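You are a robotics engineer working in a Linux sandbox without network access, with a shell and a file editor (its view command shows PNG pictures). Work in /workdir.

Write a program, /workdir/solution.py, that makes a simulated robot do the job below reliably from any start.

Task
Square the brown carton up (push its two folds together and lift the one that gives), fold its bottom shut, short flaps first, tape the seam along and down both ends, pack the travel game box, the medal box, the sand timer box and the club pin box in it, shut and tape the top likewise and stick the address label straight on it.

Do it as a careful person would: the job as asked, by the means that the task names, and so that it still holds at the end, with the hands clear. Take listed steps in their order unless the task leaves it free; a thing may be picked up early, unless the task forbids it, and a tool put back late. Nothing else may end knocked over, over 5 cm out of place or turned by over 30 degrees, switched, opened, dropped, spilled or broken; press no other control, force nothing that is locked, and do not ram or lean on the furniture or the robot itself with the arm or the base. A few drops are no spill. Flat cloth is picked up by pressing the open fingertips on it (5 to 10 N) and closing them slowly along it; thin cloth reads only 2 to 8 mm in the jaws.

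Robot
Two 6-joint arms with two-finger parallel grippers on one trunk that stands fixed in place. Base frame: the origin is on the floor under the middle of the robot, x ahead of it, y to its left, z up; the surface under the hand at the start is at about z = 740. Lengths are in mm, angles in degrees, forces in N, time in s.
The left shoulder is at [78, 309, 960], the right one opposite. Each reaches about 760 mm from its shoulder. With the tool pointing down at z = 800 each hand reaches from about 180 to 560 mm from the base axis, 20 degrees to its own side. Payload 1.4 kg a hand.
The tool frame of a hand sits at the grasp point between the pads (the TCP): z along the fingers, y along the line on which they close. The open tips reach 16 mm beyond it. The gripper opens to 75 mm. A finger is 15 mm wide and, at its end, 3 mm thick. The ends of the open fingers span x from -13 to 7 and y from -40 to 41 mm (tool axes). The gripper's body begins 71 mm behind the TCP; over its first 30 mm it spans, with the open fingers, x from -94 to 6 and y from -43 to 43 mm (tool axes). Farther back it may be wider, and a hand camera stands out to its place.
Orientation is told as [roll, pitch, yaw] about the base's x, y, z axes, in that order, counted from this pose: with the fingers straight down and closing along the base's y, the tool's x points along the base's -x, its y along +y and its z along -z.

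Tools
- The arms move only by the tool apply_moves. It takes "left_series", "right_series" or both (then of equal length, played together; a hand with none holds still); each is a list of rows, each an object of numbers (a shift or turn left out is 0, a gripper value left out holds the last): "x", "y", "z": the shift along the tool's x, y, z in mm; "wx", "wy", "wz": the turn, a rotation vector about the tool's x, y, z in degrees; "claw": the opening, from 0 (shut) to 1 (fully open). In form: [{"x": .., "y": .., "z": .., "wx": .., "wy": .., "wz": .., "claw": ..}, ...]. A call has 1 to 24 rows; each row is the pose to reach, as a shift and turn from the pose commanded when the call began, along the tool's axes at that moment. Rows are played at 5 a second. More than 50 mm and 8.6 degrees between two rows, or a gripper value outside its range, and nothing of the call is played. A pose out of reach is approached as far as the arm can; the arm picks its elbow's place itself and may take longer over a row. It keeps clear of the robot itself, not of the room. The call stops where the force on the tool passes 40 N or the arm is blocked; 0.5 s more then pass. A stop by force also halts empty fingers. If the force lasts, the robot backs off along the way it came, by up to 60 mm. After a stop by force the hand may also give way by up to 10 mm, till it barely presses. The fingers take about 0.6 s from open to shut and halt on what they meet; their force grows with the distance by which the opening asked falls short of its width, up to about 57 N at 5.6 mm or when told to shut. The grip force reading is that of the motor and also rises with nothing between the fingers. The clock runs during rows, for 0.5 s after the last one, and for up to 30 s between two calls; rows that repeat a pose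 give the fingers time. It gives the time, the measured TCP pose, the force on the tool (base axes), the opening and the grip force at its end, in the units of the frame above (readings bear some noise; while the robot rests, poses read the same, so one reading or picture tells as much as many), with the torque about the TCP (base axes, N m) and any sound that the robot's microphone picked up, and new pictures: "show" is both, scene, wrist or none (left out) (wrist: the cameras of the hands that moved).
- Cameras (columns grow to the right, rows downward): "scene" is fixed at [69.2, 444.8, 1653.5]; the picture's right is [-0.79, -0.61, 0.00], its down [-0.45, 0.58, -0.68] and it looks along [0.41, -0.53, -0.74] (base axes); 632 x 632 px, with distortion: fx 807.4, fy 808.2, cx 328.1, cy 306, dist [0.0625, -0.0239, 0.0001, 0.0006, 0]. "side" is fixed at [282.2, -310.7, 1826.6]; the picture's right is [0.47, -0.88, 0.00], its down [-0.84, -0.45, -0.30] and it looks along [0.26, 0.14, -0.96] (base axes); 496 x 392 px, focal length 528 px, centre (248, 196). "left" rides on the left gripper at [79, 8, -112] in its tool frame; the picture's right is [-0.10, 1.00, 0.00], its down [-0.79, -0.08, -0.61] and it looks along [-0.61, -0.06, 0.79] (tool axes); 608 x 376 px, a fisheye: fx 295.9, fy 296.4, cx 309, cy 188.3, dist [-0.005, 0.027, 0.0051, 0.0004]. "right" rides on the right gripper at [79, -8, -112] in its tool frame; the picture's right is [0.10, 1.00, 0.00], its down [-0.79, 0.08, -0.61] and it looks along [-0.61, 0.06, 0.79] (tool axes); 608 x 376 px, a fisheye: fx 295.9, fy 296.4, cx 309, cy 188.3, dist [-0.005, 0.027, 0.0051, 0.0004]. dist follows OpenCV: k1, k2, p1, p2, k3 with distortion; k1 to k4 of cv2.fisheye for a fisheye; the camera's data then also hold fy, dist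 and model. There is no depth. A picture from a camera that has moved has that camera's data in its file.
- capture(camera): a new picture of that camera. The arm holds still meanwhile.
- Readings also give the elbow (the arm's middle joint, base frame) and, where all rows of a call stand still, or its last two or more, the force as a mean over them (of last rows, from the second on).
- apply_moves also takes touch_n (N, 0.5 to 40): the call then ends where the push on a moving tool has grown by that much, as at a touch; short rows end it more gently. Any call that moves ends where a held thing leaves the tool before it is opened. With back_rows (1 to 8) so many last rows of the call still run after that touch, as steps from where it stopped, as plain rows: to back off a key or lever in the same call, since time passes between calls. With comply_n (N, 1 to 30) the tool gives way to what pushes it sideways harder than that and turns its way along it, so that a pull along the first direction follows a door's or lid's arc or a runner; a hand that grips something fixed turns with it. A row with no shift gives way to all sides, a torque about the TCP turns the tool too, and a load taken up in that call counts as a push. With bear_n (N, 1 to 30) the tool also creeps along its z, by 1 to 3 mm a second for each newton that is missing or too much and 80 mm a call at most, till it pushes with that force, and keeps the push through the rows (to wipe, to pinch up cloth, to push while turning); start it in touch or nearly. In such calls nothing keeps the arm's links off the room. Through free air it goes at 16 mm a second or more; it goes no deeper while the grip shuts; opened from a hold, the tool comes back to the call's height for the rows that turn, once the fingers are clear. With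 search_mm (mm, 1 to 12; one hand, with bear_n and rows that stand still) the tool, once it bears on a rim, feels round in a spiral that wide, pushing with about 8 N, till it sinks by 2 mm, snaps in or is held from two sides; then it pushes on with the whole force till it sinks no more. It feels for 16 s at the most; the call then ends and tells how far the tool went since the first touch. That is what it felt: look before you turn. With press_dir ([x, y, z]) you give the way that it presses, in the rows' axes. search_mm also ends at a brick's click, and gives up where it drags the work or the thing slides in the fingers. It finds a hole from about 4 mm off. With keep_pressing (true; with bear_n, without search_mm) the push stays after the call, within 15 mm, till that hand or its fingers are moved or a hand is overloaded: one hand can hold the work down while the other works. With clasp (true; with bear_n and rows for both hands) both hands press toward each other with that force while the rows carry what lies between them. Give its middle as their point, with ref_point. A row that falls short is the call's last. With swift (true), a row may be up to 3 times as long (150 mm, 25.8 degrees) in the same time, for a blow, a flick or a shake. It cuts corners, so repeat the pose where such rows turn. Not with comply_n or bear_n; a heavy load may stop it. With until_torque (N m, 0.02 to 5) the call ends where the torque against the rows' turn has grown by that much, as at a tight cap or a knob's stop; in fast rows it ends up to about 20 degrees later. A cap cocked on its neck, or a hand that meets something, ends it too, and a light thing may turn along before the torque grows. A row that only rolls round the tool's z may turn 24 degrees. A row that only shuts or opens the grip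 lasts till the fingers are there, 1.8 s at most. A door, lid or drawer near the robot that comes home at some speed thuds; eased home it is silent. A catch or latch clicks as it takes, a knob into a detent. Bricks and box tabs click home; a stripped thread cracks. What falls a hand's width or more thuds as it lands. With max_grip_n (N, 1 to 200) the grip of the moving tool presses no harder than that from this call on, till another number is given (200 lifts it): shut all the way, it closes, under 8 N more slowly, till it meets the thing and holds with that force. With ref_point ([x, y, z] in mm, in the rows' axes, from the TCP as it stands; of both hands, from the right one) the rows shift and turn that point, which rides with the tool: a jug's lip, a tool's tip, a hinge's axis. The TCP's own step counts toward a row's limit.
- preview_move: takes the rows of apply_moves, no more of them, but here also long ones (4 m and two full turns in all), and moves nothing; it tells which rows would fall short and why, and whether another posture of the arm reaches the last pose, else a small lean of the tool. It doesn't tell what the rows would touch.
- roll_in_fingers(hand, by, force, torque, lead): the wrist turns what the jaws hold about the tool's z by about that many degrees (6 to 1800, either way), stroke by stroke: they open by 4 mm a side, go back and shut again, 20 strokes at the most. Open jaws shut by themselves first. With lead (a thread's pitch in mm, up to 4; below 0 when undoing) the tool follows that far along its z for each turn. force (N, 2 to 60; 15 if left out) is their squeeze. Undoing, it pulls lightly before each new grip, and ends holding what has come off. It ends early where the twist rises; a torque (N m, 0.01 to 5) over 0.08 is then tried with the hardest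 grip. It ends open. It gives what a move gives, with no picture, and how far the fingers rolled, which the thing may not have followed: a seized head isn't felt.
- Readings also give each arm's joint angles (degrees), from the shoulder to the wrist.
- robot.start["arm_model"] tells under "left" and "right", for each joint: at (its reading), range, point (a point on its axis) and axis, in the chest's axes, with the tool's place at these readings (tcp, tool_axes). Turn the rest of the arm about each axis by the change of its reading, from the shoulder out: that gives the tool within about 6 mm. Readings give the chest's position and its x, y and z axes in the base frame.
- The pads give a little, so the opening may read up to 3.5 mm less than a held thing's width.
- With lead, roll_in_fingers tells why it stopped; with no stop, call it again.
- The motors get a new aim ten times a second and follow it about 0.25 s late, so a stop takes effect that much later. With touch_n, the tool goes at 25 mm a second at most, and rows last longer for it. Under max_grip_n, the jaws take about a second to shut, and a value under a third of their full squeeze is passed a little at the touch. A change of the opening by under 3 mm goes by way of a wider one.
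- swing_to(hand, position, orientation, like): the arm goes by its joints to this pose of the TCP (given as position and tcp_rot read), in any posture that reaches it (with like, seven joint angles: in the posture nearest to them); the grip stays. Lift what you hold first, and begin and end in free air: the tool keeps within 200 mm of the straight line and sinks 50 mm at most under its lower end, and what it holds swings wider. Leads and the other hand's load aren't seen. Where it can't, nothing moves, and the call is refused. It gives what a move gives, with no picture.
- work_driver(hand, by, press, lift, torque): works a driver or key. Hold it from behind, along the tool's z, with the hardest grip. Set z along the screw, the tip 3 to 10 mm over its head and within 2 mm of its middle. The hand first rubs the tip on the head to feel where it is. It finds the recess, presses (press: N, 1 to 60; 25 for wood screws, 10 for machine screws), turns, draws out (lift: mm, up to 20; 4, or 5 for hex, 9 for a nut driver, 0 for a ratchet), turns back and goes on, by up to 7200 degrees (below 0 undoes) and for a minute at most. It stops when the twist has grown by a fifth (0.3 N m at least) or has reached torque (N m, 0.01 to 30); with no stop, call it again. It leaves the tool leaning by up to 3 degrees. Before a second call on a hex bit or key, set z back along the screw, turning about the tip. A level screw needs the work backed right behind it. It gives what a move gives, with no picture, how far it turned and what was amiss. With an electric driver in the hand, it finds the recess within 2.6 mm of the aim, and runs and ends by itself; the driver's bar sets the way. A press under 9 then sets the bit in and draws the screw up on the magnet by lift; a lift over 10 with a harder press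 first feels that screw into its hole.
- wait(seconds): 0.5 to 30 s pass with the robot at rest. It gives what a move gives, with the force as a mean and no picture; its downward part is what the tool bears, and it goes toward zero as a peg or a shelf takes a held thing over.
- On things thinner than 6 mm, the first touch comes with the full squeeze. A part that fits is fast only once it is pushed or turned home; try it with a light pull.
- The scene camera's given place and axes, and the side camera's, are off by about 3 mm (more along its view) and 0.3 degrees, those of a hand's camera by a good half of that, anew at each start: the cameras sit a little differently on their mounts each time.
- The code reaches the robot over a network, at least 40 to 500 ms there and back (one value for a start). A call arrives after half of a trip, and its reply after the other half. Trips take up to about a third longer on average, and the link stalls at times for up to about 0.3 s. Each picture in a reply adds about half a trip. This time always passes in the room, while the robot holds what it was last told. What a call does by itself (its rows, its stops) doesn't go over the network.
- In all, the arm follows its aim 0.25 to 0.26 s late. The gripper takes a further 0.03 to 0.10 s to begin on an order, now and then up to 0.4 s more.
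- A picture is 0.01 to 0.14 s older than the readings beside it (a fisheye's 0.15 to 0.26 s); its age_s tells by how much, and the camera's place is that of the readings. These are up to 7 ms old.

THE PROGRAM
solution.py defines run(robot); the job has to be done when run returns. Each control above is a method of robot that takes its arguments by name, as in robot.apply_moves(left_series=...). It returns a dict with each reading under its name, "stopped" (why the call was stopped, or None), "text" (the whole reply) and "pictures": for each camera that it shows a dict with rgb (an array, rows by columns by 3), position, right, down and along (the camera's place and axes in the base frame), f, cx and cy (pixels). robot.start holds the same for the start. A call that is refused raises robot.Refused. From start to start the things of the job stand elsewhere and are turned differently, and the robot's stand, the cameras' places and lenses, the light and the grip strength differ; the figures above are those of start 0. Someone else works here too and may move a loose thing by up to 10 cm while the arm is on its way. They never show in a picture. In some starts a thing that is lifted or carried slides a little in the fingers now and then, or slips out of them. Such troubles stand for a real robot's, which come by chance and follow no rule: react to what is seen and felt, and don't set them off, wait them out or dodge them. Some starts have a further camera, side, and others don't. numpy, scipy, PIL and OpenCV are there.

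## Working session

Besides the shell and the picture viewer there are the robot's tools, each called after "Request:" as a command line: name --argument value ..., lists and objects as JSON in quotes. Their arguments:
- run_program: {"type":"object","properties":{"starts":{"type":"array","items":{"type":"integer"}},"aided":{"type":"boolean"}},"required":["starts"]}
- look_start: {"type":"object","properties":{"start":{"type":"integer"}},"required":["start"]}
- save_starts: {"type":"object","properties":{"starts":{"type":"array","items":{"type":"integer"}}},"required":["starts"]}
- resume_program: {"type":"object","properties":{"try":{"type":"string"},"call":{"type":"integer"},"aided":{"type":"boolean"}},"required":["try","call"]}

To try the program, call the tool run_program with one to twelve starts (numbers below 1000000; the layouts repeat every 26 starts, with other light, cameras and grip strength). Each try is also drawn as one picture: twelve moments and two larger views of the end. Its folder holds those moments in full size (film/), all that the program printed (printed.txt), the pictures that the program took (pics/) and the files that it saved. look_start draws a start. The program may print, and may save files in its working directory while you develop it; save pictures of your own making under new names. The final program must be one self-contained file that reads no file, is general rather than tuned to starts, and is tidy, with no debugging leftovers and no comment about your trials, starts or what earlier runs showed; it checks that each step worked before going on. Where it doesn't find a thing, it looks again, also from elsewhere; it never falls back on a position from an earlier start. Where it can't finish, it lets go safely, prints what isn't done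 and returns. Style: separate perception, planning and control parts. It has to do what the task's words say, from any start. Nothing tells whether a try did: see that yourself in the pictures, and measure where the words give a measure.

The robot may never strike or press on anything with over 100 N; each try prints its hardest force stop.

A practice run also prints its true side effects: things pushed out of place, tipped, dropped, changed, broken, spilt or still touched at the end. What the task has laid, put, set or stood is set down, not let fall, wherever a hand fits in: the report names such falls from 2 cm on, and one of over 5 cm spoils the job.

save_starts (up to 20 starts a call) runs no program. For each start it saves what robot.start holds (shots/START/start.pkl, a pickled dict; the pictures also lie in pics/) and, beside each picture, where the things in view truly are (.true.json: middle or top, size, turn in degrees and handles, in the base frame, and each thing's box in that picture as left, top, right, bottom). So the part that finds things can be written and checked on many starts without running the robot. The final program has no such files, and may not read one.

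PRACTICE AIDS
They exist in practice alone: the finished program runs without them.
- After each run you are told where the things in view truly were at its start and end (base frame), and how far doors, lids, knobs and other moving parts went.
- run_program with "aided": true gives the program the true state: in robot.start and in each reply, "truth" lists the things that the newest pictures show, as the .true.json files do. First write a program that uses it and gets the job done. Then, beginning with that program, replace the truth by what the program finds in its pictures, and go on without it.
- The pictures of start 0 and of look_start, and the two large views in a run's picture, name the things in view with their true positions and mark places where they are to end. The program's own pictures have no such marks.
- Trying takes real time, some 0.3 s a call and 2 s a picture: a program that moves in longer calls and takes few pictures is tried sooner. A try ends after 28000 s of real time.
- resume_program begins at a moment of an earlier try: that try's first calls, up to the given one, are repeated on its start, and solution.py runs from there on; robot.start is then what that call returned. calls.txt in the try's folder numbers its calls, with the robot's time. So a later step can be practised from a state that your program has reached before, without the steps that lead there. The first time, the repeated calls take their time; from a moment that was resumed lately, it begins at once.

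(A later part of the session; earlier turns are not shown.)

View /workdir/view/m0.jpg

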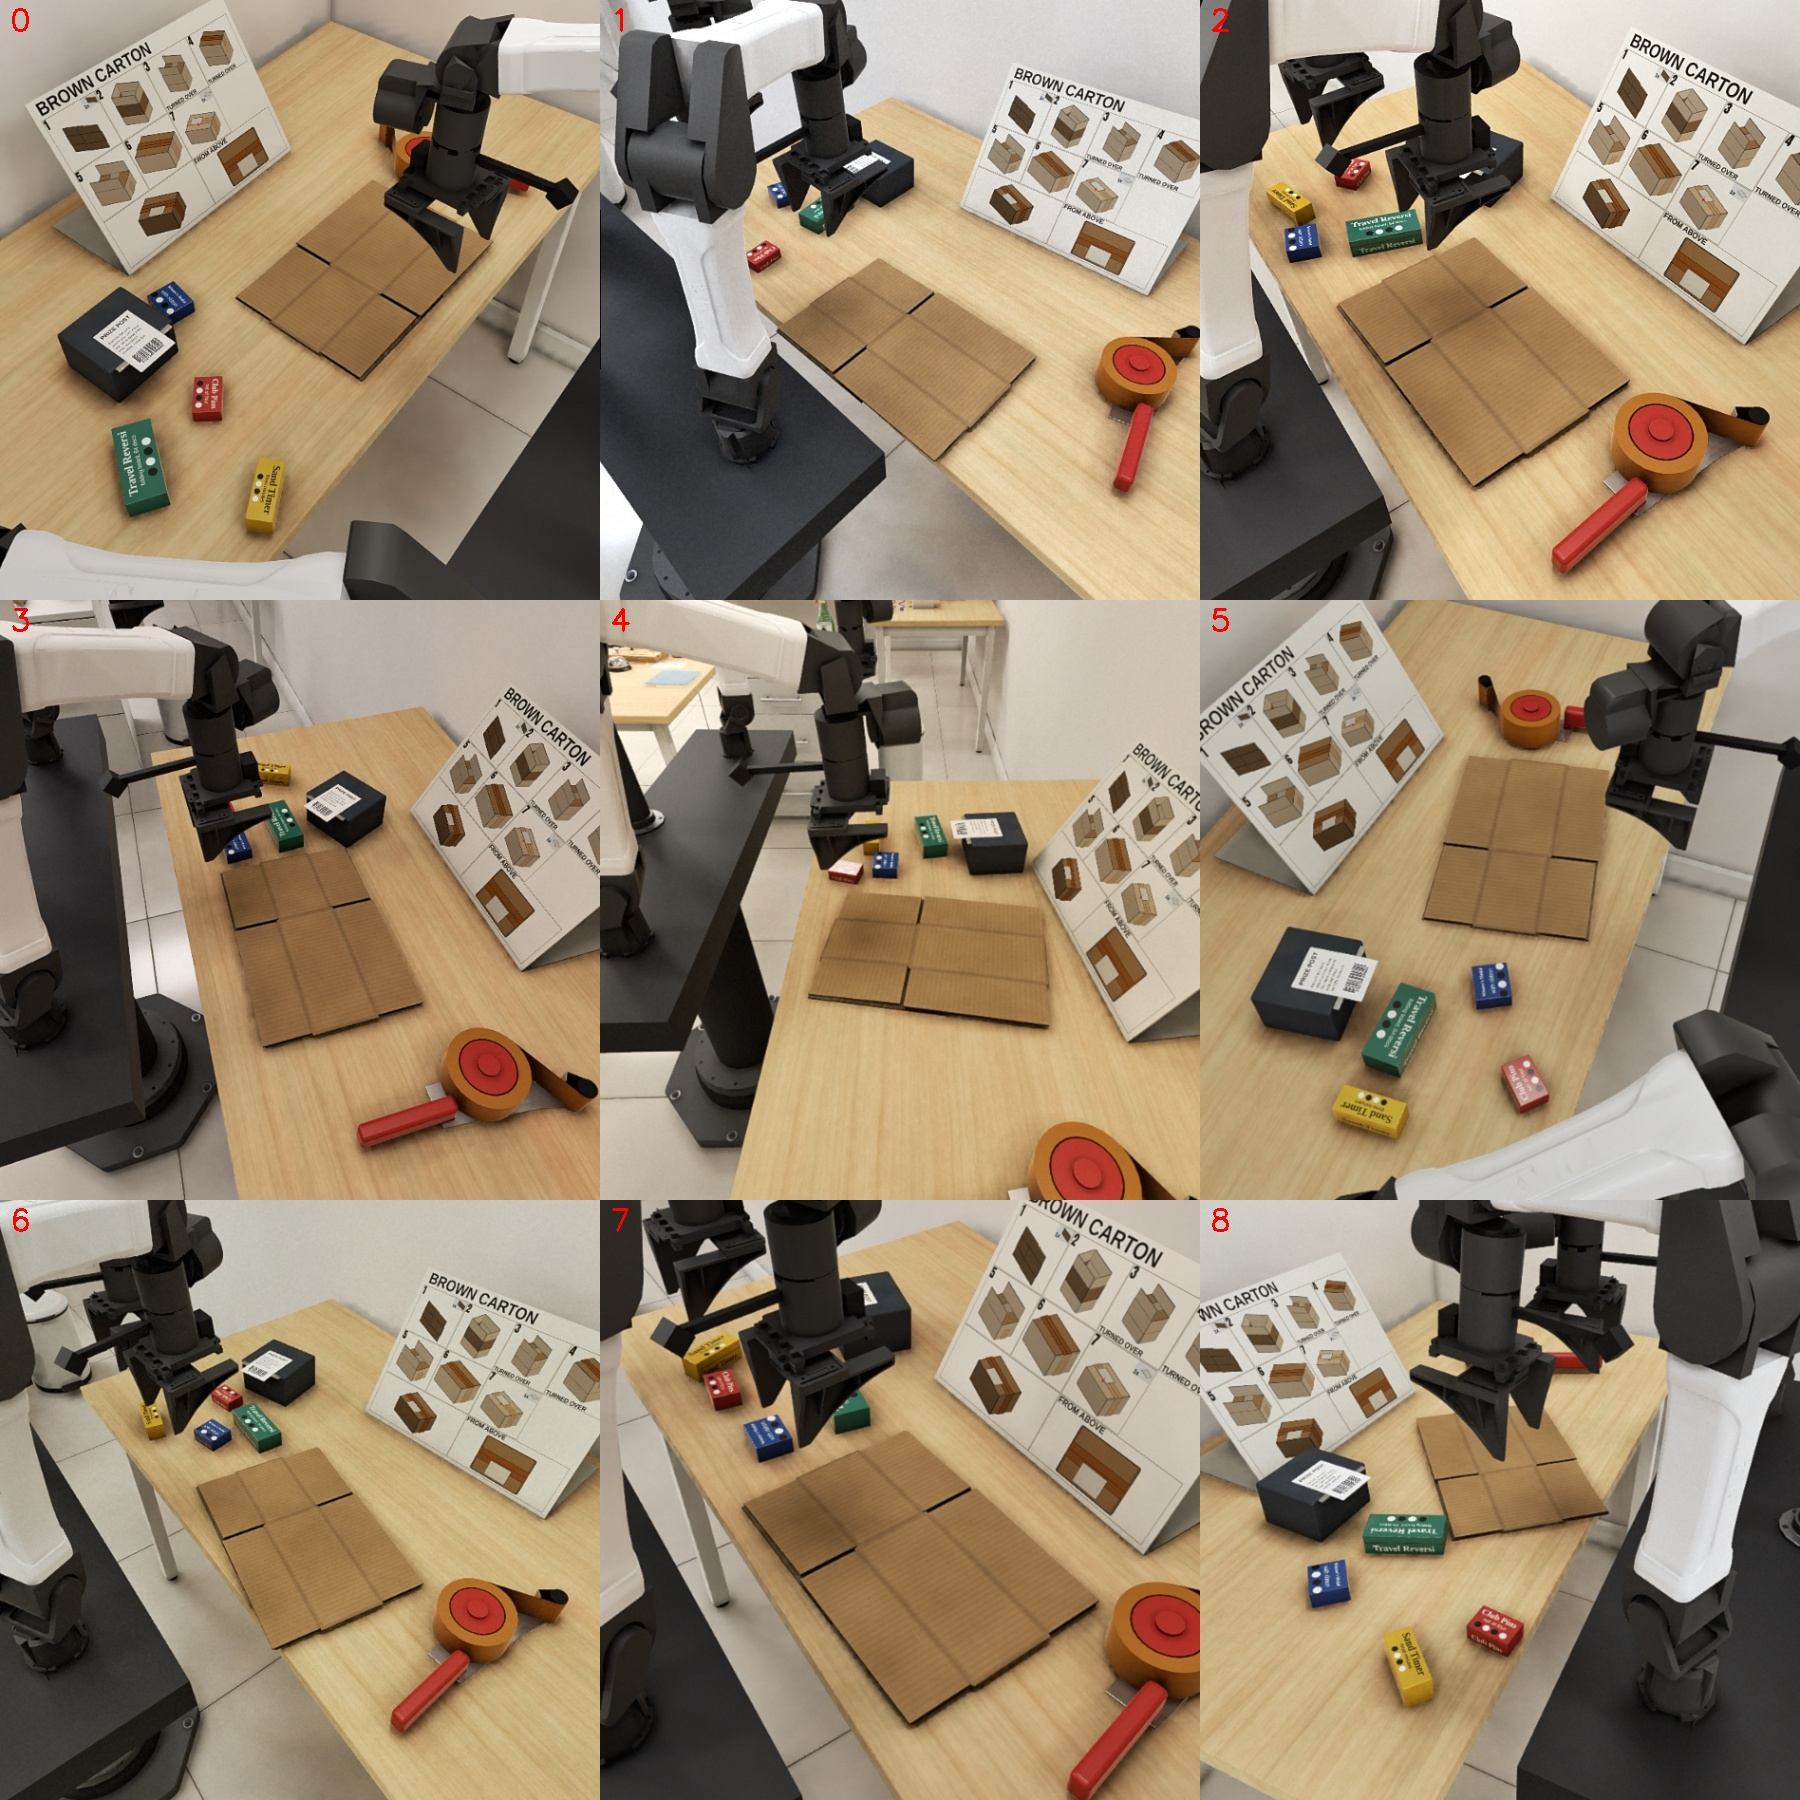

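View /workdir/view/sheet.png

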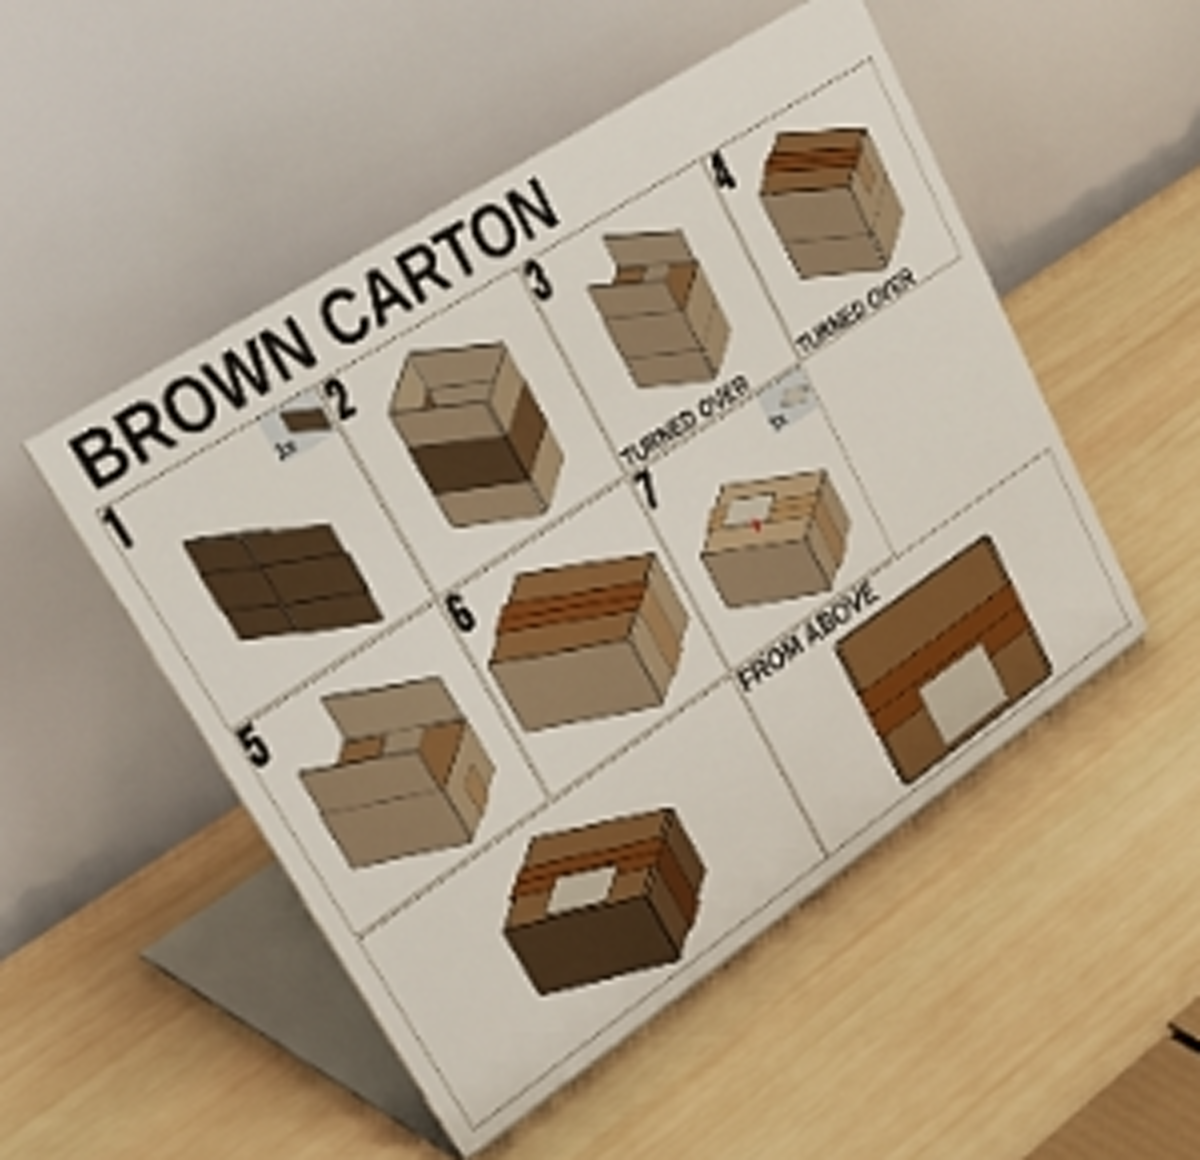

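```bash
cd /workdir; python3 - <<'EOF'
import pickle,cv2,numpy as np
def load(s): return pickle.load(open(f'shots/{s}/start.pkl','rb'))
ims=[]
for s in range(26):
    im=load(s)['pictures']['side']['rgb'][:,:,::-1].copy()
    im=cv2.resize(im,(400,316),interpolation=cv2.INTER_AREA)
    cv2.putText(im,str(s),(10,30),0,1,(0,0,255),2)
    ims.append(im)
while len(ims)<30: ims.append(np.zeros_like(ims[0]))
cv2.imwrite(f'view/side.jpg',np.vstack([np.hstack(ims[i*5:i*5+5]) for i in range(6)]))
EOF
```

```text
(no output)
```

View /workdir/view/side.jpg

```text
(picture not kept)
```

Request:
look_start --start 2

```text
time: 0.0
left_position: [324.6, 74.4, 956.1]
left_tcp_rot: [-0.6, 0.1, -0.2]
left_wrist_force: [0.0, 0.9, -0.2]
left_torque: [0.04, -0.01, -0.04]
left_width: 75.0
left_gripper_force: 0.1
left_joint angles: [35.9, 24.4, 0.0, 80.4, 75.0, 89.5, 35.7]
left_elbow: [164.0, 224.1, 1200.8]
right_position: [345.7, -190.7, 955.2]
right_tcp_rot: [0.5, 0.0, 0.0]
right_wrist_force: [-0.3, 0.0, 0.2]
right_torque: [0.05, 0.0, 0.02]
right_width: 75.0
right_gripper_force: 0.0
right_joint angles: [18.1, 16.5, 0.0, 91.3, 72.0, 89.6, 18.1]
right_elbow: [150.1, -270.0, 1213.0]
chest position: [-0.2, 0.0, 960.0]
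chest axes: [[1.0, 0.0, 0.0], [0.0, 1.0, 0.0], [0.0, 0.0, 1.0]]
pictures: runs/003_start2/pics/000_scene.png, runs/003_start2/pics/000_right.png, runs/003_start2/pics/000_left.png, runs/003_start2/pics/000_side.png
```

```bash
cd /workdir; cat > kin0.py <<'EOF'
import pickle,numpy as np
from scipy.spatial.transform import Rotation as Rot
np.set_printoptions(precision=2,suppress=True,linewidth=160)
for s in (0,2,5):
  d=pickle.load(open(f'shots/{s}/start.pkl','rb'))
  for h in ('left','right'):
    m=d['arm_model'][h]
    P=np.array(m['point'],float);A=np.array(m['axis'],float);q=np.array(m['at'])
    ref=np.array([0,0,0,90,0,90,0.])
    T=np.eye(4);pts=[];ax=[]
    for i in range(7):
        pts.append(T[:3,:3]@P[i]+T[:3,3]);ax.append(T[:3,:3]@A[i])
        if np.linalg.norm(A[i])<.5: continue
        R=Rot.from_rotvec(A[i]/np.linalg.norm(A[i])*np.radians(ref[i]-q[i])).as_matrix()
        M=np.eye(4);M[:3,:3]=R;M[:3,3]=P[i]-R@P[i];T=T@M
    print(s,h);print(np.hstack([pts,ax]));print(T[:3,:3]@m['tcp']+T[:3,3]);print(np.round((T[:3,:3]@np.array(m['tool_axes']).T).T,3))
EOF
python3 kin0.py | head -60; which gcc g++ cc; python3 -c "import numba" ; python3 -c "import matplotlib"; pip list 2>/dev/null
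```

```text
0 left
[[ 60.   300.   -40.9    0.     0.    -1.  ]
 [ 80.04 300.     0.    -0.     1.     0.  ]
 [ 80.04 300.     0.     0.     0.     0.  ]
 [ 79.98 300.01 264.    -0.     1.    -0.  ]
 [324.98 300.05 324.    -0.     1.     0.  ]
 [398.97 300.04 363.54  -0.    -0.     1.  ]
 [434.29 300.02 324.02  -1.     0.    -0.  ]]
[565.26 300.04 280.03]
[[ 0. -0. -1.]
 [-0.  1. -0.]
 [ 1. -0.  0.]]
0 right
[[  60.   -300.    -40.9     0.      0.      1.  ]
 [  80.01 -300.02    0.      0.      1.      0.  ]
 [  80.01 -300.02    0.      0.      0.      0.  ]
 [  80.01 -299.97  264.05    0.      1.      0.  ]
 [ 324.96 -300.02  323.96    0.      1.      0.  ]
 [ 398.96 -299.98  363.52   -0.      0.     -1.  ]
 [ 434.26 -299.97  324.      1.     -0.     -0.  ]]
[ 565.26 -300.05  279.96]
[[-0. -0. -1.]
 [ 0.  1. -0.]
 [ 1. -0. -0.]]
2 left
[[ 60.   300.   -40.9    0.     0.    -1.  ]
 [ 80.04 299.95  -0.     0.     1.     0.  ]
 [ 80.04 299.95  -0.     0.     0.     0.  ]
 [ 80.03 299.94 263.98   0.     1.    -0.  ]
 [325.03 299.96 323.96   0.     1.    -0.  ]
 [399.03 299.97 363.47  -0.     0.     1.  ]
 [434.33 300.03 323.94  -1.     0.    -0.  ]]
[565.28 299.95 279.97]
[[ 0.  0. -1.]
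 [ 0.  1.  0.]
 [ 1. -0.  0.]]
2 right
[[  60.   -300.    -40.9     0.      0.      1.  ]
 [  79.99 -300.02   -0.     -0.      1.      0.  ]
 [  79.99 -300.02   -0.      0.      0.      0.  ]
 [  79.95 -299.99  264.02   -0.      1.     -0.  ]
 [ 325.02 -299.97  324.03   -0.      1.      0.  ]
 [ 399.04 -300.    363.46    0.      0.     -1.  ]
 [ 434.32 -300.01  323.98    1.      0.      0.  ]]
[ 565.31 -300.    280.03]
[[ 0. -0. -1.]
 [-0.  1.  0.]
 [ 1.  0.  0.]]
5 left
[[ 60.   300.   -40.9    0.     0.    -1.  ]
 [ 80.02 299.95   0.    -0.     1.     0.  ]
 [ 80.02 299.95   0.     0.     0.     0.  ]
 [ 80.03 299.95 263.97  -0.     1.     0.  ]
 [325.02 299.97 323.97  -0.     1.    -0.  ]
 [398.98 299.98 363.47  -0.    -0.     1.  ]
 [434.23 299.98 323.95  -1.     0.    -0.  ]]
[565.3  300.05 280.  ]
[[ 0. -0. -1.]
 [-0.  1. -0.]
 [ 1. -0.  0.]]which: no gcc in (/usr/local/sbin:/usr/local/bin:/usr/sbin:/usr/bin:/sbin:/bin)
which: no g++ in (/usr/local/sbin:/usr/local/bin:/usr/sbin:/usr/bin:/sbin:/bin)
which: no cc in (/usr/local/sbin:/usr/local/bin:/usr/sbin:/usr/bin:/sbin:/bin)
Traceback (most recent call last):
  File "<string>", line 1, in <module>
    import numba
ModuleNotFoundError: No module named 'numba'
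Traceback (most recent call last):
  File "<string>", line 1, in <module>
    import matplotlib
ModuleNotFoundError: No module named 'matplotlib'
```

```bash
cd /workdir; mkdir -p src; cat > src/geom.py <<'EOF'
import math

import cv2
import numpy as np
from scipy.spatial.transform import Rotation

# ----------------------------------------------------------------------------
# Geometry: poses are 4 x 4 matrices in the base frame, in mm and degrees
# ----------------------------------------------------------------------------
X, Y, Z = np.eye(3)
FINGERS_DOWN = np.diag([-1.0, 1.0, -1.0])


def vec(*values):
    return np.array(values, float)


def unit(v):
    return np.asarray(v, float) / (np.linalg.norm(v) + 1e-12)


def turn(axis, degrees):
    return cv2.Rodrigues(unit(axis) * math.radians(degrees))[0]


def rotvec(R):
    return Rotation.from_matrix(R[:3, :3]).as_rotvec(degrees=True)


def from_rotvec(w):
    return cv2.Rodrigues(np.radians(np.asarray(w, float)))[0]


def pose(p=(0, 0, 0), R=np.eye(3)):
    T = np.eye(4)
    T[:3, :3], T[:3, 3] = R, p
    return T


def inv(T):
    return pose(-T[:3, :3].T @ T[:3, 3], T[:3, :3].T)


def apply(T, points):
    return np.asarray(points, float) @ T[:3, :3].T + T[:3, 3]


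def shifted(T, d):
    return pose(T[:3, 3] + d, T[:3, :3])


def about(point, axis, degrees):
    """The motion that turns about a line."""
    R = turn(axis, degrees)
    return pose(np.asarray(point, float) - R @ point, R)


def axes(z, x=None, y=None):
    """A rotation with this z axis and with its x (or y) axis near the given one."""
    z = unit(z)
    if x is None:
        x = np.cross(y, z)
    x = unit(x - np.dot(x, z) * z)
    return np.column_stack([x, np.cross(z, x), z])


def rpy_to_rot(rpy):
    return Rotation.from_euler("xyz", rpy, degrees=True).as_matrix() @ FINGERS_DOWN


def rot_to_rpy(R):
    return Rotation.from_matrix(R[:3, :3] @ FINGERS_DOWN).as_euler("xyz", degrees=True)


def blend(A, B, s):
    R = A[:3, :3] @ from_rotvec(s * rotvec(A[:3, :3].T @ B[:3, :3]))
    return pose((1 - s) * A[:3, 3] + s * B[:3, 3], R)


def gap(A, B):
    """Distance and angle between two poses."""
    cos = (np.trace(A[:3, :3].T @ B[:3, :3]) - 1) / 2
    return np.linalg.norm(A[:3, 3] - B[:3, 3]), math.degrees(math.acos(min(1.0, max(-1.0, cos))))


def wrap(degrees, period=360.0):
    return (degrees + period / 2) % period - period / 2


def heading(v):
    return math.degrees(math.atan2(v[1], v[0]))


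def level(degrees):
    return vec(math.cos(math.radians(degrees)), math.sin(math.radians(degrees)), 0)


# ----------------------------------------------------------------------------
# The arms' kinematics
# ----------------------------------------------------------------------------
SIDE = {"left": 1.0, "right": -1.0}
ARM_BASE = {hand: vec(60, 300 * s, 960) for hand, s in SIDE.items()}
SHOULDER_OUT, UPPER_ARM, WRIST_LINK = 20.0, 264.0, 74.0
FOREARM, FOREARM_BEND = math.hypot(245, 60), math.atan2(60, 245)
WRIST_IN_TOOL = vec(-44, 0, -166.3)
JOINT_RANGE = np.array([[-148, 173], [-88, 118], [2, 175], [-88, 88], [2, 178], [-118, 118]], float)


def solve_arm(hand, T):
    """Joint angles and the points shoulder, elbow, wrist pitch, wrist for a pose; None out of reach."""
    R = T[:3, :3]
    wrist = T[:3, 3] + R @ WRIST_IN_TOOL
    d = wrist - ARM_BASE[hand]
    azimuth = math.atan2(d[1], d[0])
    out = vec(math.cos(azimuth), math.sin(azimuth), 0)
    normal = vec(-out[1], out[0], 0)
    z = R[:, 2]
    link = z - (z @ normal) * normal
    size = math.sqrt(link @ link)
    if size < 1e-3:
        return None
    link = link / size
    u = math.hypot(d[0], d[1]) - SHOULDER_OUT - WRIST_LINK * (link @ out)
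    v = d[2] - WRIST_LINK * link[2]
    cos = (u * u + v * v - UPPER_ARM ** 2 - FOREARM ** 2) / (2 * UPPER_ARM * FOREARM)
    if abs(cos) > 1:
        return None
    bend = math.acos(cos)
    upper = math.atan2(v, u) + math.atan2(FOREARM * math.sin(bend), UPPER_ARM + FOREARM * cos)
    fore = upper - bend - FOREARM_BEND
    pitch = math.atan2(link[2], link @ out)
    x_unrolled = link[2] * out - (link @ out) * Z
    y_unrolled = vec(z[1] * x_unrolled[2] - z[2] * x_unrolled[1], z[2] * x_unrolled[0] - z[0] * x_unrolled[2],
                     z[0] * x_unrolled[1] - z[1] * x_unrolled[0])
    roll = math.atan2(R[:, 0] @ y_unrolled, R[:, 0] @ x_unrolled)
    s = SIDE[hand]
    q = np.degrees([-s * azimuth, math.pi / 2 - upper, bend + FOREARM_BEND, fore - pitch,
                    math.pi / 2 + s * math.asin(max(-1.0, min(1.0, z @ normal))), -s * roll])
    q[3] = wrap(q[3])
    shoulder = ARM_BASE[hand] + SHOULDER_OUT * out
    elbow = shoulder + UPPER_ARM * (math.cos(upper) * out + math.sin(upper) * Z)
    return q, np.array([shoulder, elbow, wrist - WRIST_LINK * link, wrist])


def joint_margin(hand, T):
    """Degrees left to the nearest joint limit or to the stretched elbow; negative out of reach."""
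    solution = solve_arm(hand, T)
    if solution is None:
        return -90.0
    q = solution[0]
    return min(np.min(q - JOINT_RANGE[:, 0]), np.min(JOINT_RANGE[:, 1] - q), q[2] - 24.0)


# ----------------------------------------------------------------------------
# Cameras
# ----------------------------------------------------------------------------
class View:
    """One picture with its camera."""

    def __init__(self, picture, name=""):
        self.name = name
        self.rgb = np.asarray(picture["rgb"])
        R = np.column_stack([picture["right"], picture["down"], picture["along"]]).astype(float)
        u, _, vt = np.linalg.svd(R)
        self.T = pose(picture["position"], u @ vt)
        self.focal = vec(picture["f"], picture.get("fy", picture["f"]))
        self.centre = vec(picture["cx"], picture["cy"])
        self.dist = np.asarray(picture.get("dist", np.zeros(5)), float)
        self.fisheye = picture.get("model") == "fisheye"
        self.size = self.rgb.shape[1], self.rgb.shape[0]

    @property
    def position(self):
        return self.T[:3, 3]

    def project(self, points):
        return self.pixels((np.asarray(points, float) - self.T[:3, 3]) @ self.T[:3, :3])

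    def pixels(self, p):
        """Pixels of points in the camera's own frame."""
        x, y, z = p[..., 0], p[..., 1], p[..., 2]
        k = self.dist
        if self.fisheye:
            r = np.hypot(x, y) + 1e-9
            a = np.arctan2(r, z)
            a2 = np.minimum(a * a, 3.0)
            s = a * (1 + a2 * (k[0] + a2 * (k[1] + a2 * (k[2] + a2 * k[3])))) / r
            u, v = x * s, y * s
        else:
            z = np.maximum(z, 1e-3)
            x, y = x / z, y / z
            r2 = np.minimum(x * x + y * y, 1.0)
            s = 1 + r2 * (k[0] + r2 * (k[1] + r2 * k[4]))
            u = x * s + 2 * k[2] * x * y + k[3] * (r2 + 2 * x * x)
            v = y * s + 2 * k[3] * x * y + k[2] * (r2 + 2 * y * y)
        return np.stack([u, v], -1) * self.focal + self.centre - 0.5

    def rays(self, pixels):
        """Unit directions in the base frame."""
        d = (np.asarray(pixels, float) + 0.5 - self.centre) / self.focal
        k = self.dist
        if self.fisheye:
            r = np.hypot(d[..., 0], d[..., 1]) + 1e-9
            a = r.copy()
            for _ in range(10):
                a2 = a * a
                a = r / (1 + a2 * (k[0] + a2 * (k[1] + a2 * (k[2] + a2 * k[3]))))
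            own = np.concatenate([d * (np.sin(a) / r)[..., None], np.cos(a)[..., None]], -1)
        else:
            own = np.concatenate([d, np.ones_like(d[..., :1])], -1)
            for _ in range(6):
                own[..., :2] += d - (self.pixels(own) + 0.5 - self.centre) / self.focal
            own /= np.linalg.norm(own, axis=-1, keepdims=True)
        return own @ self.T[:3, :3].T

    def on_plane(self, pixels, z):
        d = self.rays(pixels)
        return self.position + d * ((z - self.position[2]) / np.minimum(d[..., 2], -1e-6))[..., None]

    def inside(self, pixels, margin=0):
        return np.all((pixels >= margin) & (pixels <= vec(*self.size) - 1 - margin), axis=-1)
EOF
cat > t1.py <<'EOF'
import sys;sys.path.insert(0,'src')
from geom import *
import pickle
np.set_printoptions(precision=2,suppress=True,linewidth=160)
for s in (0,2,5):
  d=pickle.load(open(f'shots/{s}/start.pkl','rb'))
  for h in ('left','right'):
    T=pose(d[h+'_position'],rpy_to_rot(d[h+'_tcp_rot']))
    q,p=solve_arm(h,T);print(q,d[h+'_joint angles'],p[1],d[h+'_elbow'])
# ortho
def ortho(v,z=745,sc=1.0,x0=150,x1=950,y0=-800,y1=500):
    xs=np.arange(x1,x0,-1/sc);ys=np.arange(y1,y0,-1/sc)
    P=np.stack(np.broadcast_arrays(xs[:,None],ys[None,:],z),-1)
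    uv=v.project(P).astype(np.float32)
    im=cv2.remap(v.rgb,uv[...,0],uv[...,1],cv2.INTER_LINEAR)[:,:,::-1].copy()
    for x in range(200,x1,100): cv2.line(im,(0,int((x1-x)*sc)),(im.shape[1],int((x1-x)*sc)),(255,0,0) if x%500==0 else (160,160,160),1)
    for y in range(y0,y1,100): cv2.line(im,(int((y1-y)*sc),0),(int((y1-y)*sc),im.shape[0]),(255,0,0) if y%500==0 else (160,160,160),1)
    return im
ims=[]
for s in range(26):
    d=pickle.load(open(f'shots/{s}/start.pkl','rb'))
    im=ortho(View(d['pictures']['side']),sc=.36)
    cv2.putText(im,str(s),(10,30),0,1,(0,0,255),2);ims.append(im)
while len(ims)<28: ims.append(ims[0]*0)
cv2.imwrite(f'view/ortho.jpg',np.vstack([np.hstack(ims[i*4:i*4+4]) for i in range(7)]))
EOF
python3 t1.py
```

```text
[-28.     5.05  96.7   77.86  91.15 -27.81] [-28.0, 5.0, 0.0, 96.7, 77.8, 91.2, -27.8] [  98.18  320.3  1222.98] [98.1, 320.0, 1222.9]
[15.36 12.35 88.96 78.56 89.52 15.36] [15.4, 12.4, 0.0, 88.9, 78.6, 89.5, 15.4] [ 133.73 -279.75 1217.89] [134.1, -279.9, 1218.1]
[35.95 24.39 80.31 75.03 89.45 35.75] [35.9, 24.4, 0.0, 80.4, 75.0, 89.5, 35.7] [ 164.45  224.26 1200.44] [164.0, 224.1, 1200.8]
[18.11 16.52 91.24 72.08 89.52 18.11] [18.1, 16.5, 0.0, 91.3, 72.0, 89.6, 18.1] [ 150.35 -270.44 1213.1 ] [150.1, -270.0, 1213.0]
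[-39.89  23.58  81.46  74.17  90.64 -39.7 ] [-39.9, 23.5, 0.0, 81.5, 74.1, 90.7, -39.7] [ 156.36  380.56 1201.96] [156.1, 379.9, 1201.9]
[43.07 15.14 81.69 82.83 89.63 42.97] [43.1, 15.2, 0.0, 81.7, 82.8, 89.6, 43.0] [ 124.96 -239.27 1214.84] [125.0, -239.1, 1215.1]
```

View /workdir/view/ortho.jpg

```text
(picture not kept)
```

```bash
cd /workdir; cat > src/ctl0.py <<'EOF'
HANDS = ("left", "right")
np.set_printoptions(precision=1, suppress=True, linewidth=170)

class Rig:
    def __init__(self, robot, aim=None):
        self.robot = robot
        self.last = robot.start
        self.aim = {h: self.read(h) for h in HANDS}
        if aim: self.aim.update(aim)
        self.n = 0

    def read(self, hand):
        return pose(self.last[hand + "_position"], rpy_to_rot(self.last[hand + "_tcp_rot"]))

    def force(self, hand):
        return vec(*self.last[hand + "_wrist_force"])

    def rows(self, hand, poses, claw):
        B = inv(self.aim[hand])
        out = []
        for i, T in enumerate(poses):
            D = B @ T
            w = rotvec(D)
            row = dict(zip(("x", "y", "z", "wx", "wy", "wz"), map(float, [*D[:3, 3], *w])))
            if claw is not None:
                row["claw"] = float(claw)
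            out.append(row)
        return out

    def play(self, paths, claw=None, **options):
        claw = claw or {}
        n = max(len(p) for p in paths.values())
        for i in range(0, n, 24):
            args = {}
            part = {}
            for h, p in paths.items():
                p = list(p) + [p[-1]] * (n - len(p))
                part[h] = p[i:i + 24]
                args[h + "_series"] = self.rows(h, part[h], claw.get(h))
            self.last = self.robot.apply_moves(**args, **options)
            self.n += 1
            for h in part:
                self.aim[h] = part[h][-1]
            if self.last["stopped"]:
                print("STOP", self.last["stopped"])
                for h in part:
                    self.aim[h] = self.read(h)
                return False
        return True

    def go(self, left=None, right=None, step=40, spin=8, claw=None, hold=0, **options):
        goals = {h: (g if isinstance(g, list) else [g]) for h, g in (("left", left), ("right", right)) if g is not None}
        paths = {h: [] for h in goals}
        at = {h: self.aim[h] for h in goals}
        for k in range(max(len(g) for g in goals.values())):
            to = {h: g[min(k, len(g) - 1)] for h, g in goals.items()}
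            n = max(max(1, math.ceil(gap(at[h], to[h])[0] / step), math.ceil(gap(at[h], to[h])[1] / spin)) for h in goals)
            for h in goals:
                paths[h] += [blend(at[h], to[h], (i + 1) / n) for i in range(n)]
            at = to
        for h in paths:
            paths[h] += [paths[h][-1]] * hold
            m = min(joint_margin(h, T) for T in paths[h])
            if m < 1: print("  margin", h, round(m, 1))
        return self.play(paths, claw, **options)

    def grip(self, hand, claw, **options):
        return self.play({hand: [self.aim[hand]] * 3}, {hand: claw}, **options)

    def look(self, camera):
        r = self.robot.capture(camera=camera)
        self.n += 1
        self.seen = r
        return View(r["pictures"][camera], camera)

    def tell(self, tag="", hands=HANDS):
        for h in hands:
            T, A = self.read(h), self.aim[h]
            print(f"[{self.n}] {tag} {h[0]} pos", T[:3, 3], "rpy", rot_to_rpy(T), "err", T[:3, 3] - A[:3, 3], rotvec(T[:3,:3] @ A[:3,:3].T), "F", self.force(h),
                  "w", self.last[h + "_width"], self.last[h + "_gripper_force"])
EOF
cat > mk.sh <<'EOF'
#!/bin/bash
# usage: mk.sh exp.py
cat src/geom.py src/ctl0.py $1 > solution.py
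EOF
chmod +x mk.sh; mkdir -p exp
cat > exp/e1.py <<'EOF'
import os, json
CAM_IN_TOOL = {"right": pose([79,-8,-112], axes([-0.61,0.06,0.79], x=[0.10,1,0]))}
def run(robot):
    print(os.getcwd(), os.listdir('.'))
    print([m for m in dir(robot) if not m.startswith('_')])
    g = Rig(robot)
    print(json.dumps(robot.start.get("truth"))[:300])
    g.go(right=pose([420,-560,900], rpy_to_rot([0,0,0])), show="wrist")
    print(g.last["text"]); print(g.last.keys())
    g.tell()
    for t in g.last.get("truth", []): 
        if 'carton' not in t['name']: print(t)
    for p, r in (([560,-600,850],[0,20,0]), ([620,-560,820],[0,10,-70]), ([640,-680,830],[0,10,80]), ([600,-620,830],[0,25,0])):
        T = pose(p, rpy_to_rot(r))
        print(p, joint_margin("right", T), solve_arm("right", T))
        if joint_margin("right", T) > 0:
            g.go(right=T, hold=2, show="wrist"); g.tell(hands=["right"])
    v = g.look("scene")
    print(g.seen["text"]); print(g.seen.keys())
    for t in g.seen.get("truth", []): 
        if 'carton' not in t['name']: print(t)
EOF
./mk.sh exp/e1.py
python3 - <<'EOF'
import sys;sys.path.insert(0,'/workdir/src')
from geom import *
import pickle
np.set_printoptions(precision=0,suppress=True,linewidth=160)
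for s in (1,2,19):
  d=pickle.load(open(f'/workdir/shots/{s}/start.pkl','rb'))
  print(d['pictures']['scene']['position'])
ims=[]
for s,(x,y) in ((2,(470,480)),(6,(480,470)),(3,(480,470))):
  d=pickle.load(open(f'/workdir/shots/{s}/start.pkl','rb'))
  ims.append(cv2.resize(d['pictures']['scene']['rgb'][y-90:y+130,x-110:x+150,::-1],None,fx=2.4,fy=2.4,interpolation=cv2.INTER_CUBIC))
cv2.imwrite('/workdir/view/a.png',np.hstack(ims))
# reach map
for z in (750,850,920,1000):
  for pitch in (0,-30,-60,-90):
    r=[x for x in range(100,900,10) if joint_margin('right',pose([x,-300,z],rpy_to_rot([0,pitch,0])))>2]
    print(z,pitch,r[:1],r[-1:])
EOF
```

```text
[ -60. -699. 1485.]
[ 103. -746. 1464.]
[ 228. -756. 1510.]
750 0 [130] [540]
750 -30 [260] [670]
750 -60 [400] [770]
750 -90 [660] [800]
850 0 [100] [530]
850 -30 [130] [660]
850 -60 [350] [770]
850 -90 [600] [820]
920 0 [100] [490]
920 -30 [110] [630]
920 -60 [240] [760]
920 -90 [500] [830]
1000 0 [170] [390]
1000 -30 [120] [590]
1000 -60 [190] [730]
1000 -90 [370] [820]
```

View /workdir/view/a.png

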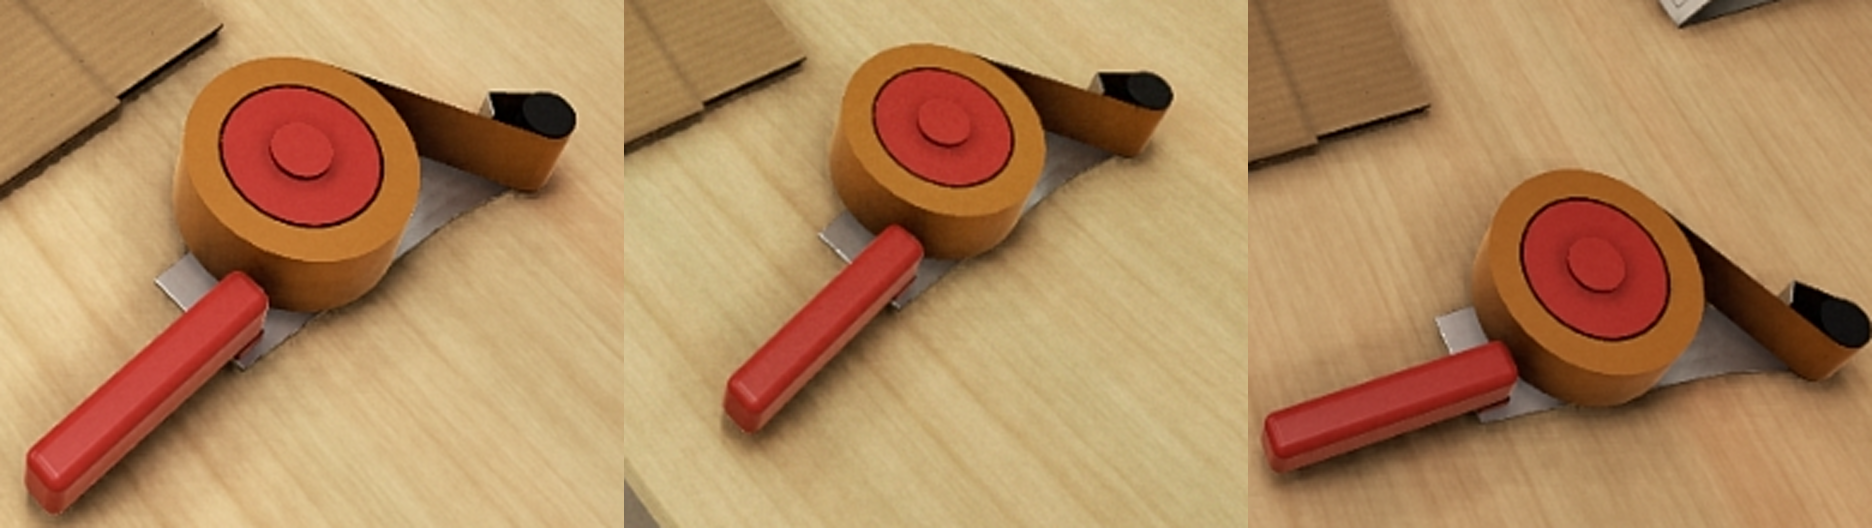

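```bash
cd /workdir; cat > exp/e1.py <<'EOF'
import os, json
def cam_pose(hand, eye, target, right_hint):
    s = SIDE[hand]
    C = pose([79, 8*s, -112], axes([-0.6087,-0.061*s,0.791], x=[-0.098*s,0.995,0]))
    return pose(eye, axes(vec(*target)-vec(*eye), x=right_hint)) @ inv(C)
def run(robot):
    print(os.getcwd(), os.listdir('.'))
    print([m for m in dir(robot) if not m.startswith('_')])
    g = Rig(robot)
    g.go(right=pose([380,-560,900], rpy_to_rot([0,0,0])), show="wrist")
    print(g.last["text"]); print(g.last.keys())
    g.tell()
    for t in g.last.get("truth", []): 
        if 'carton' not in t['name']: print(t)
    for p, r in (([480,-580,850],[0,0,0]), ([520,-600,835],[0,10,-20]), ([540,-560,830],[0,10,-70]), ([520,-530,800],[0,0,-100]), ([520,-560,860],[0,0,0]), ([500,-640,850],[0,0,60]),([500,-640,830],[0,0,85])):
        T = pose(p, rpy_to_rot(r))
        print(p, joint_margin("right", T))
        if joint_margin("right", T) > 0:
            g.go(right=T, hold=2, show="wrist"); g.tell(hands=["right"])
    v = g.look("scene")
    print(g.seen["text"]); print(g.seen.keys())
    for t in g.seen.get("truth", []): 
        if 'carton' not in t['name']: print(t)
EOF
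./mk.sh exp/e1.py
```

```text
(no output)
```

Request:
run_program --starts '[19]' --aided true

```text
start 19: the program ran to its end; ended at 4 s after 2 calls; force stops 0; side effects: none; picture: runs/004_start19/film.png
truly, at the start (base frame, mm): brown carton middle [385.0, -185.0, 742.0], turned -90.0 degrees; travel game box middle [277.0, 9.0, 757.0], turned -129.0 degrees; brown carton inside top [340.0, -185.0, 818.0], turned -90.0 degrees; medal box middle [562.0, -93.0, 753.0], turned -63.0 degrees; sand timer box middle [274.0, 145.0, 757.0], turned 165.0 degrees; club pin box middle [452.0, 147.0, 752.0], turned -104.0 degrees; address label middle [526.0, 70.0, 815.0], turned -90.0 degrees; brown carton left bottom flap middle [300.0, -150.0, 748.0], turned to 0.0 degrees (shut 90.0, open 0.0); brown carton front bottom flap middle [296.0, -185.0, 742.0], turned to 0.0 degrees (shut 90.0, open 0.0); brown carton left wall middle [385.0, -150.0, 748.0], turned to 2.0 degrees (shut 90.0, open 0.0); label feeder middle [561.0, 70.0, 777.0], turned -90.0 degrees; brown carton left top flap middle [470.0, -150.0, 748.0], turned to 0.0 degrees (shut 90.0, open 0.0); brown carton back bottom flap middle [296.0, -335.0, 751.0], turned to 0.0 degrees (shut 90.0, open 0.0); brown carton front top flap middle [474.0, -185.0, 742.0], turned to 0.0 degrees (shut 90.0, open 0.0); brown carton back wall middle [385.0, -335.0, 751.0], turned to 178.0 degrees (shut 90.0, open 0.0); brown carton right bottom flap middle [300.0, -370.0, 744.0], turned to -0.0 degrees (shut 90.0, open 0.0)
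truly, at the end (base frame, mm): brown carton middle [385.0, -185.0, 742.0], turned -90.0 degrees; travel game box middle [277.0, 9.0, 757.0], turned -129.0 degrees; brown carton inside top [340.0, -185.0, 818.0], turned -90.0 degrees; medal box middle [562.0, -93.0, 753.0], turned -63.0 degrees; sand timer box middle [274.0, 145.0, 757.0], turned 165.0 degrees; club pin box middle [452.0, 147.0, 752.0], turned -104.0 degrees; address label middle [526.0, 70.0, 815.0], turned -90.0 degrees; red tape gun middle [414.0, -586.0, 769.0], turned 10.0 degrees; brown carton right wall middle [385.0, -370.0, 744.0], turned to 2.0 degrees (shut 90.0, open 0.0); brown carton right bottom flap middle [300.0, -370.0, 744.0], turned to -0.0 degrees (shut 90.0, open 0.0); brown carton back wall middle [385.0, -335.0, 751.0], turned to 178.0 degrees (shut 90.0, open 0.0); brown carton back bottom flap middle [296.0, -335.0, 751.0], turned to 0.0 degrees (shut 90.0, open 0.0); brown carton back top flap middle [474.0, -335.0, 751.0], turned to 0.0 degrees (shut 90.0, open 0.0); label feeder middle [561.0, 70.0, 777.0], turned -90.0 degrees; brown carton left bottom flap middle [300.0, -150.0, 748.0], turned to 0.0 degrees (shut 90.0, open 0.0); brown carton left wall middle [385.0, -150.0, 748.0], turned to 2.0 degrees (shut 90.0, open 0.0)
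truly, parts that move: brown carton left bottom flap turns from 90 (shut) to 0 (open) degrees: 0 at the start, 0 to 0 on the way, 0 at the end; brown carton front bottom flap turns from 90 (shut) to 0 (open) degrees: 0 at the start, 0 to 0 on the way, 0 at the end; brown carton left wall turns from 90 (shut) to 0 (open) degrees: 2 at the start, 2 to 2 on the way, 2 at the end; brown carton left top flap turns from 90 (shut) to 0 (open) degrees: 0 at the start, 0 to 0 on the way, 0 at the end; brown carton back bottom flap turns from 90 (shut) to 0 (open) degrees: 0 at the start, 0 to 0 on the way, 0 at the end; brown carton front top flap turns from 90 (shut) to 0 (open) degrees: 0 at the start, 0 to 0 on the way, 0 at the end; brown carton back wall turns from 90 (shut) to 0 (open) degrees: 178 at the start, 178 to 178 on the way, 178 at the end; brown carton right bottom flap turns from 90 (shut) to 0 (open) degrees: -0 at the start, -0 to -0 on the way, -0 at the end
0.7 -0.3 -0.2] err [ 0.  -0.1  0.1] [0. 0. 0.] F [ 0.  -0.8  0.2] w 74.9 0.1
[1]  r pos [ 378.7 -560.6  901.2] rpy [-0.6  0.  -0.3] err [-1.3 -0.6  1.2] [-0.6  0.  -0.3] F [-5.6  4.6 -1.3] w 74.9 0.1
{'name': 'travel game box', 'centre': [277.0, 9.0, 757.0], 'size': [115.0, 52.0, 34.0], 'yaw': -129.0, 'tilt': 0, 'foot_top_z': [740.0, 774.0]}
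{'name': 'medal box', 'centre': [562.0, -93.0, 753.0], 'size': [56.0, 50.0, 26.0], 'yaw': -63.0, 'tilt': 0, 'foot_top_z': [740.0, 766.0]}
{'name': 'sand timer box', 'centre': [274.0, 145.0, 757.0], 'size': [85.0, 34.0, 34.0], 'yaw': 165.0, 'tilt': 0, 'foot_top_z': [740.0, 774.0]}
{'name': 'club pin box', 'centre': [452.0, 147.0, 752.0], 'size': [60.0, 40.0, 24.0], 'yaw': -104.0, 'tilt': 0, 'foot_top_z': [740.0, 764.0]}
{'name': 'address label', 'centre': [526.0, 70.0, 815.0], 'size': [64.0, 96.0, 0.0], 'yaw': -90.0, 'tilt': 0, 'foot_top_z': [814.0, 816.0]}
{'name': 'red tape gun', 'centre': [414.0, -586.0, 769.0], 'size': [307.0, 125.0, 58.0], 'yaw': 10.0, 'tilt': 0, 'foot_top_z': [740.0, 798.0], 'handles': [[325.0, -619.0, 769.0]]}
{'name': 'label feeder', 'centre': [561.0, 70.0, 777.0], 'size': [120.0, 118.0, 75.0], 'yaw': -90.0, 'tilt': 0, 'foot_top_z': [740.0, 815.0]}
[480, -580, 850] -90.0
[520, -600, 835] -90.0
[540, -560, 830] -90.0
[520, -530, 800] -1.7552235220040835
[520, -560, 860] -90.0
[500, -640, 850] -90.0
[500, -640, 830] -90.0
taken
dict_keys(['stopped', 'text', 'taken', 'truth', 'pictures'])
{'name': 'travel game box', 'centre': [277.0, 9.0, 757.0], 'size': [115.0, 52.0, 34.0], 'yaw': -129.0, 'tilt': 0, 'foot_top_z': [740.0, 774.0]}
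{'name': 'medal box', 'centre': [562.0, -93.0, 753.0], 'size': [56.0, 50.0, 26.0], 'yaw': -63.0, 'tilt': 0, 'foot_top_z': [740.0, 766.0]}
{'name': 'sand timer box', 'centre': [274.0, 145.0, 757.0], 'size': [85.0, 34.0, 34.0], 'yaw': 165.0, 'tilt': 0, 'foot_top_z': [740.0, 774.0]}
{'name': 'club pin box', 'centre': [452.0, 147.0, 752.0], 'size': [60.0, 40.0, 24.0], 'yaw': -104.0, 'tilt': 0, 'foot_top_z': [740.0, 764.0]}
{'name': 'address label', 'centre': [526.0, 70.0, 815.0], 'size': [64.0, 96.0, 0.0], 'yaw': -90.0, 'tilt': 0, 'foot_top_z': [814.0, 816.0]}
{'name': 'red tape gun', 'centre': [414.0, -586.0, 769.0], 'size': [307.0, 125.0, 58.0], 'yaw': 10.0, 'tilt': 0, 'foot_top_z': [740.0, 798.0], 'handles': [[325.0, -619.0, 769.0]]}
{'name': 'label feeder', 'centre': [561.0, 70.0, 777.0], 'size': [120.0, 118.0, 75.0], 'yaw': -90.0, 'tilt': 0, 'foot_top_z': [740.0, 815.0]}
```

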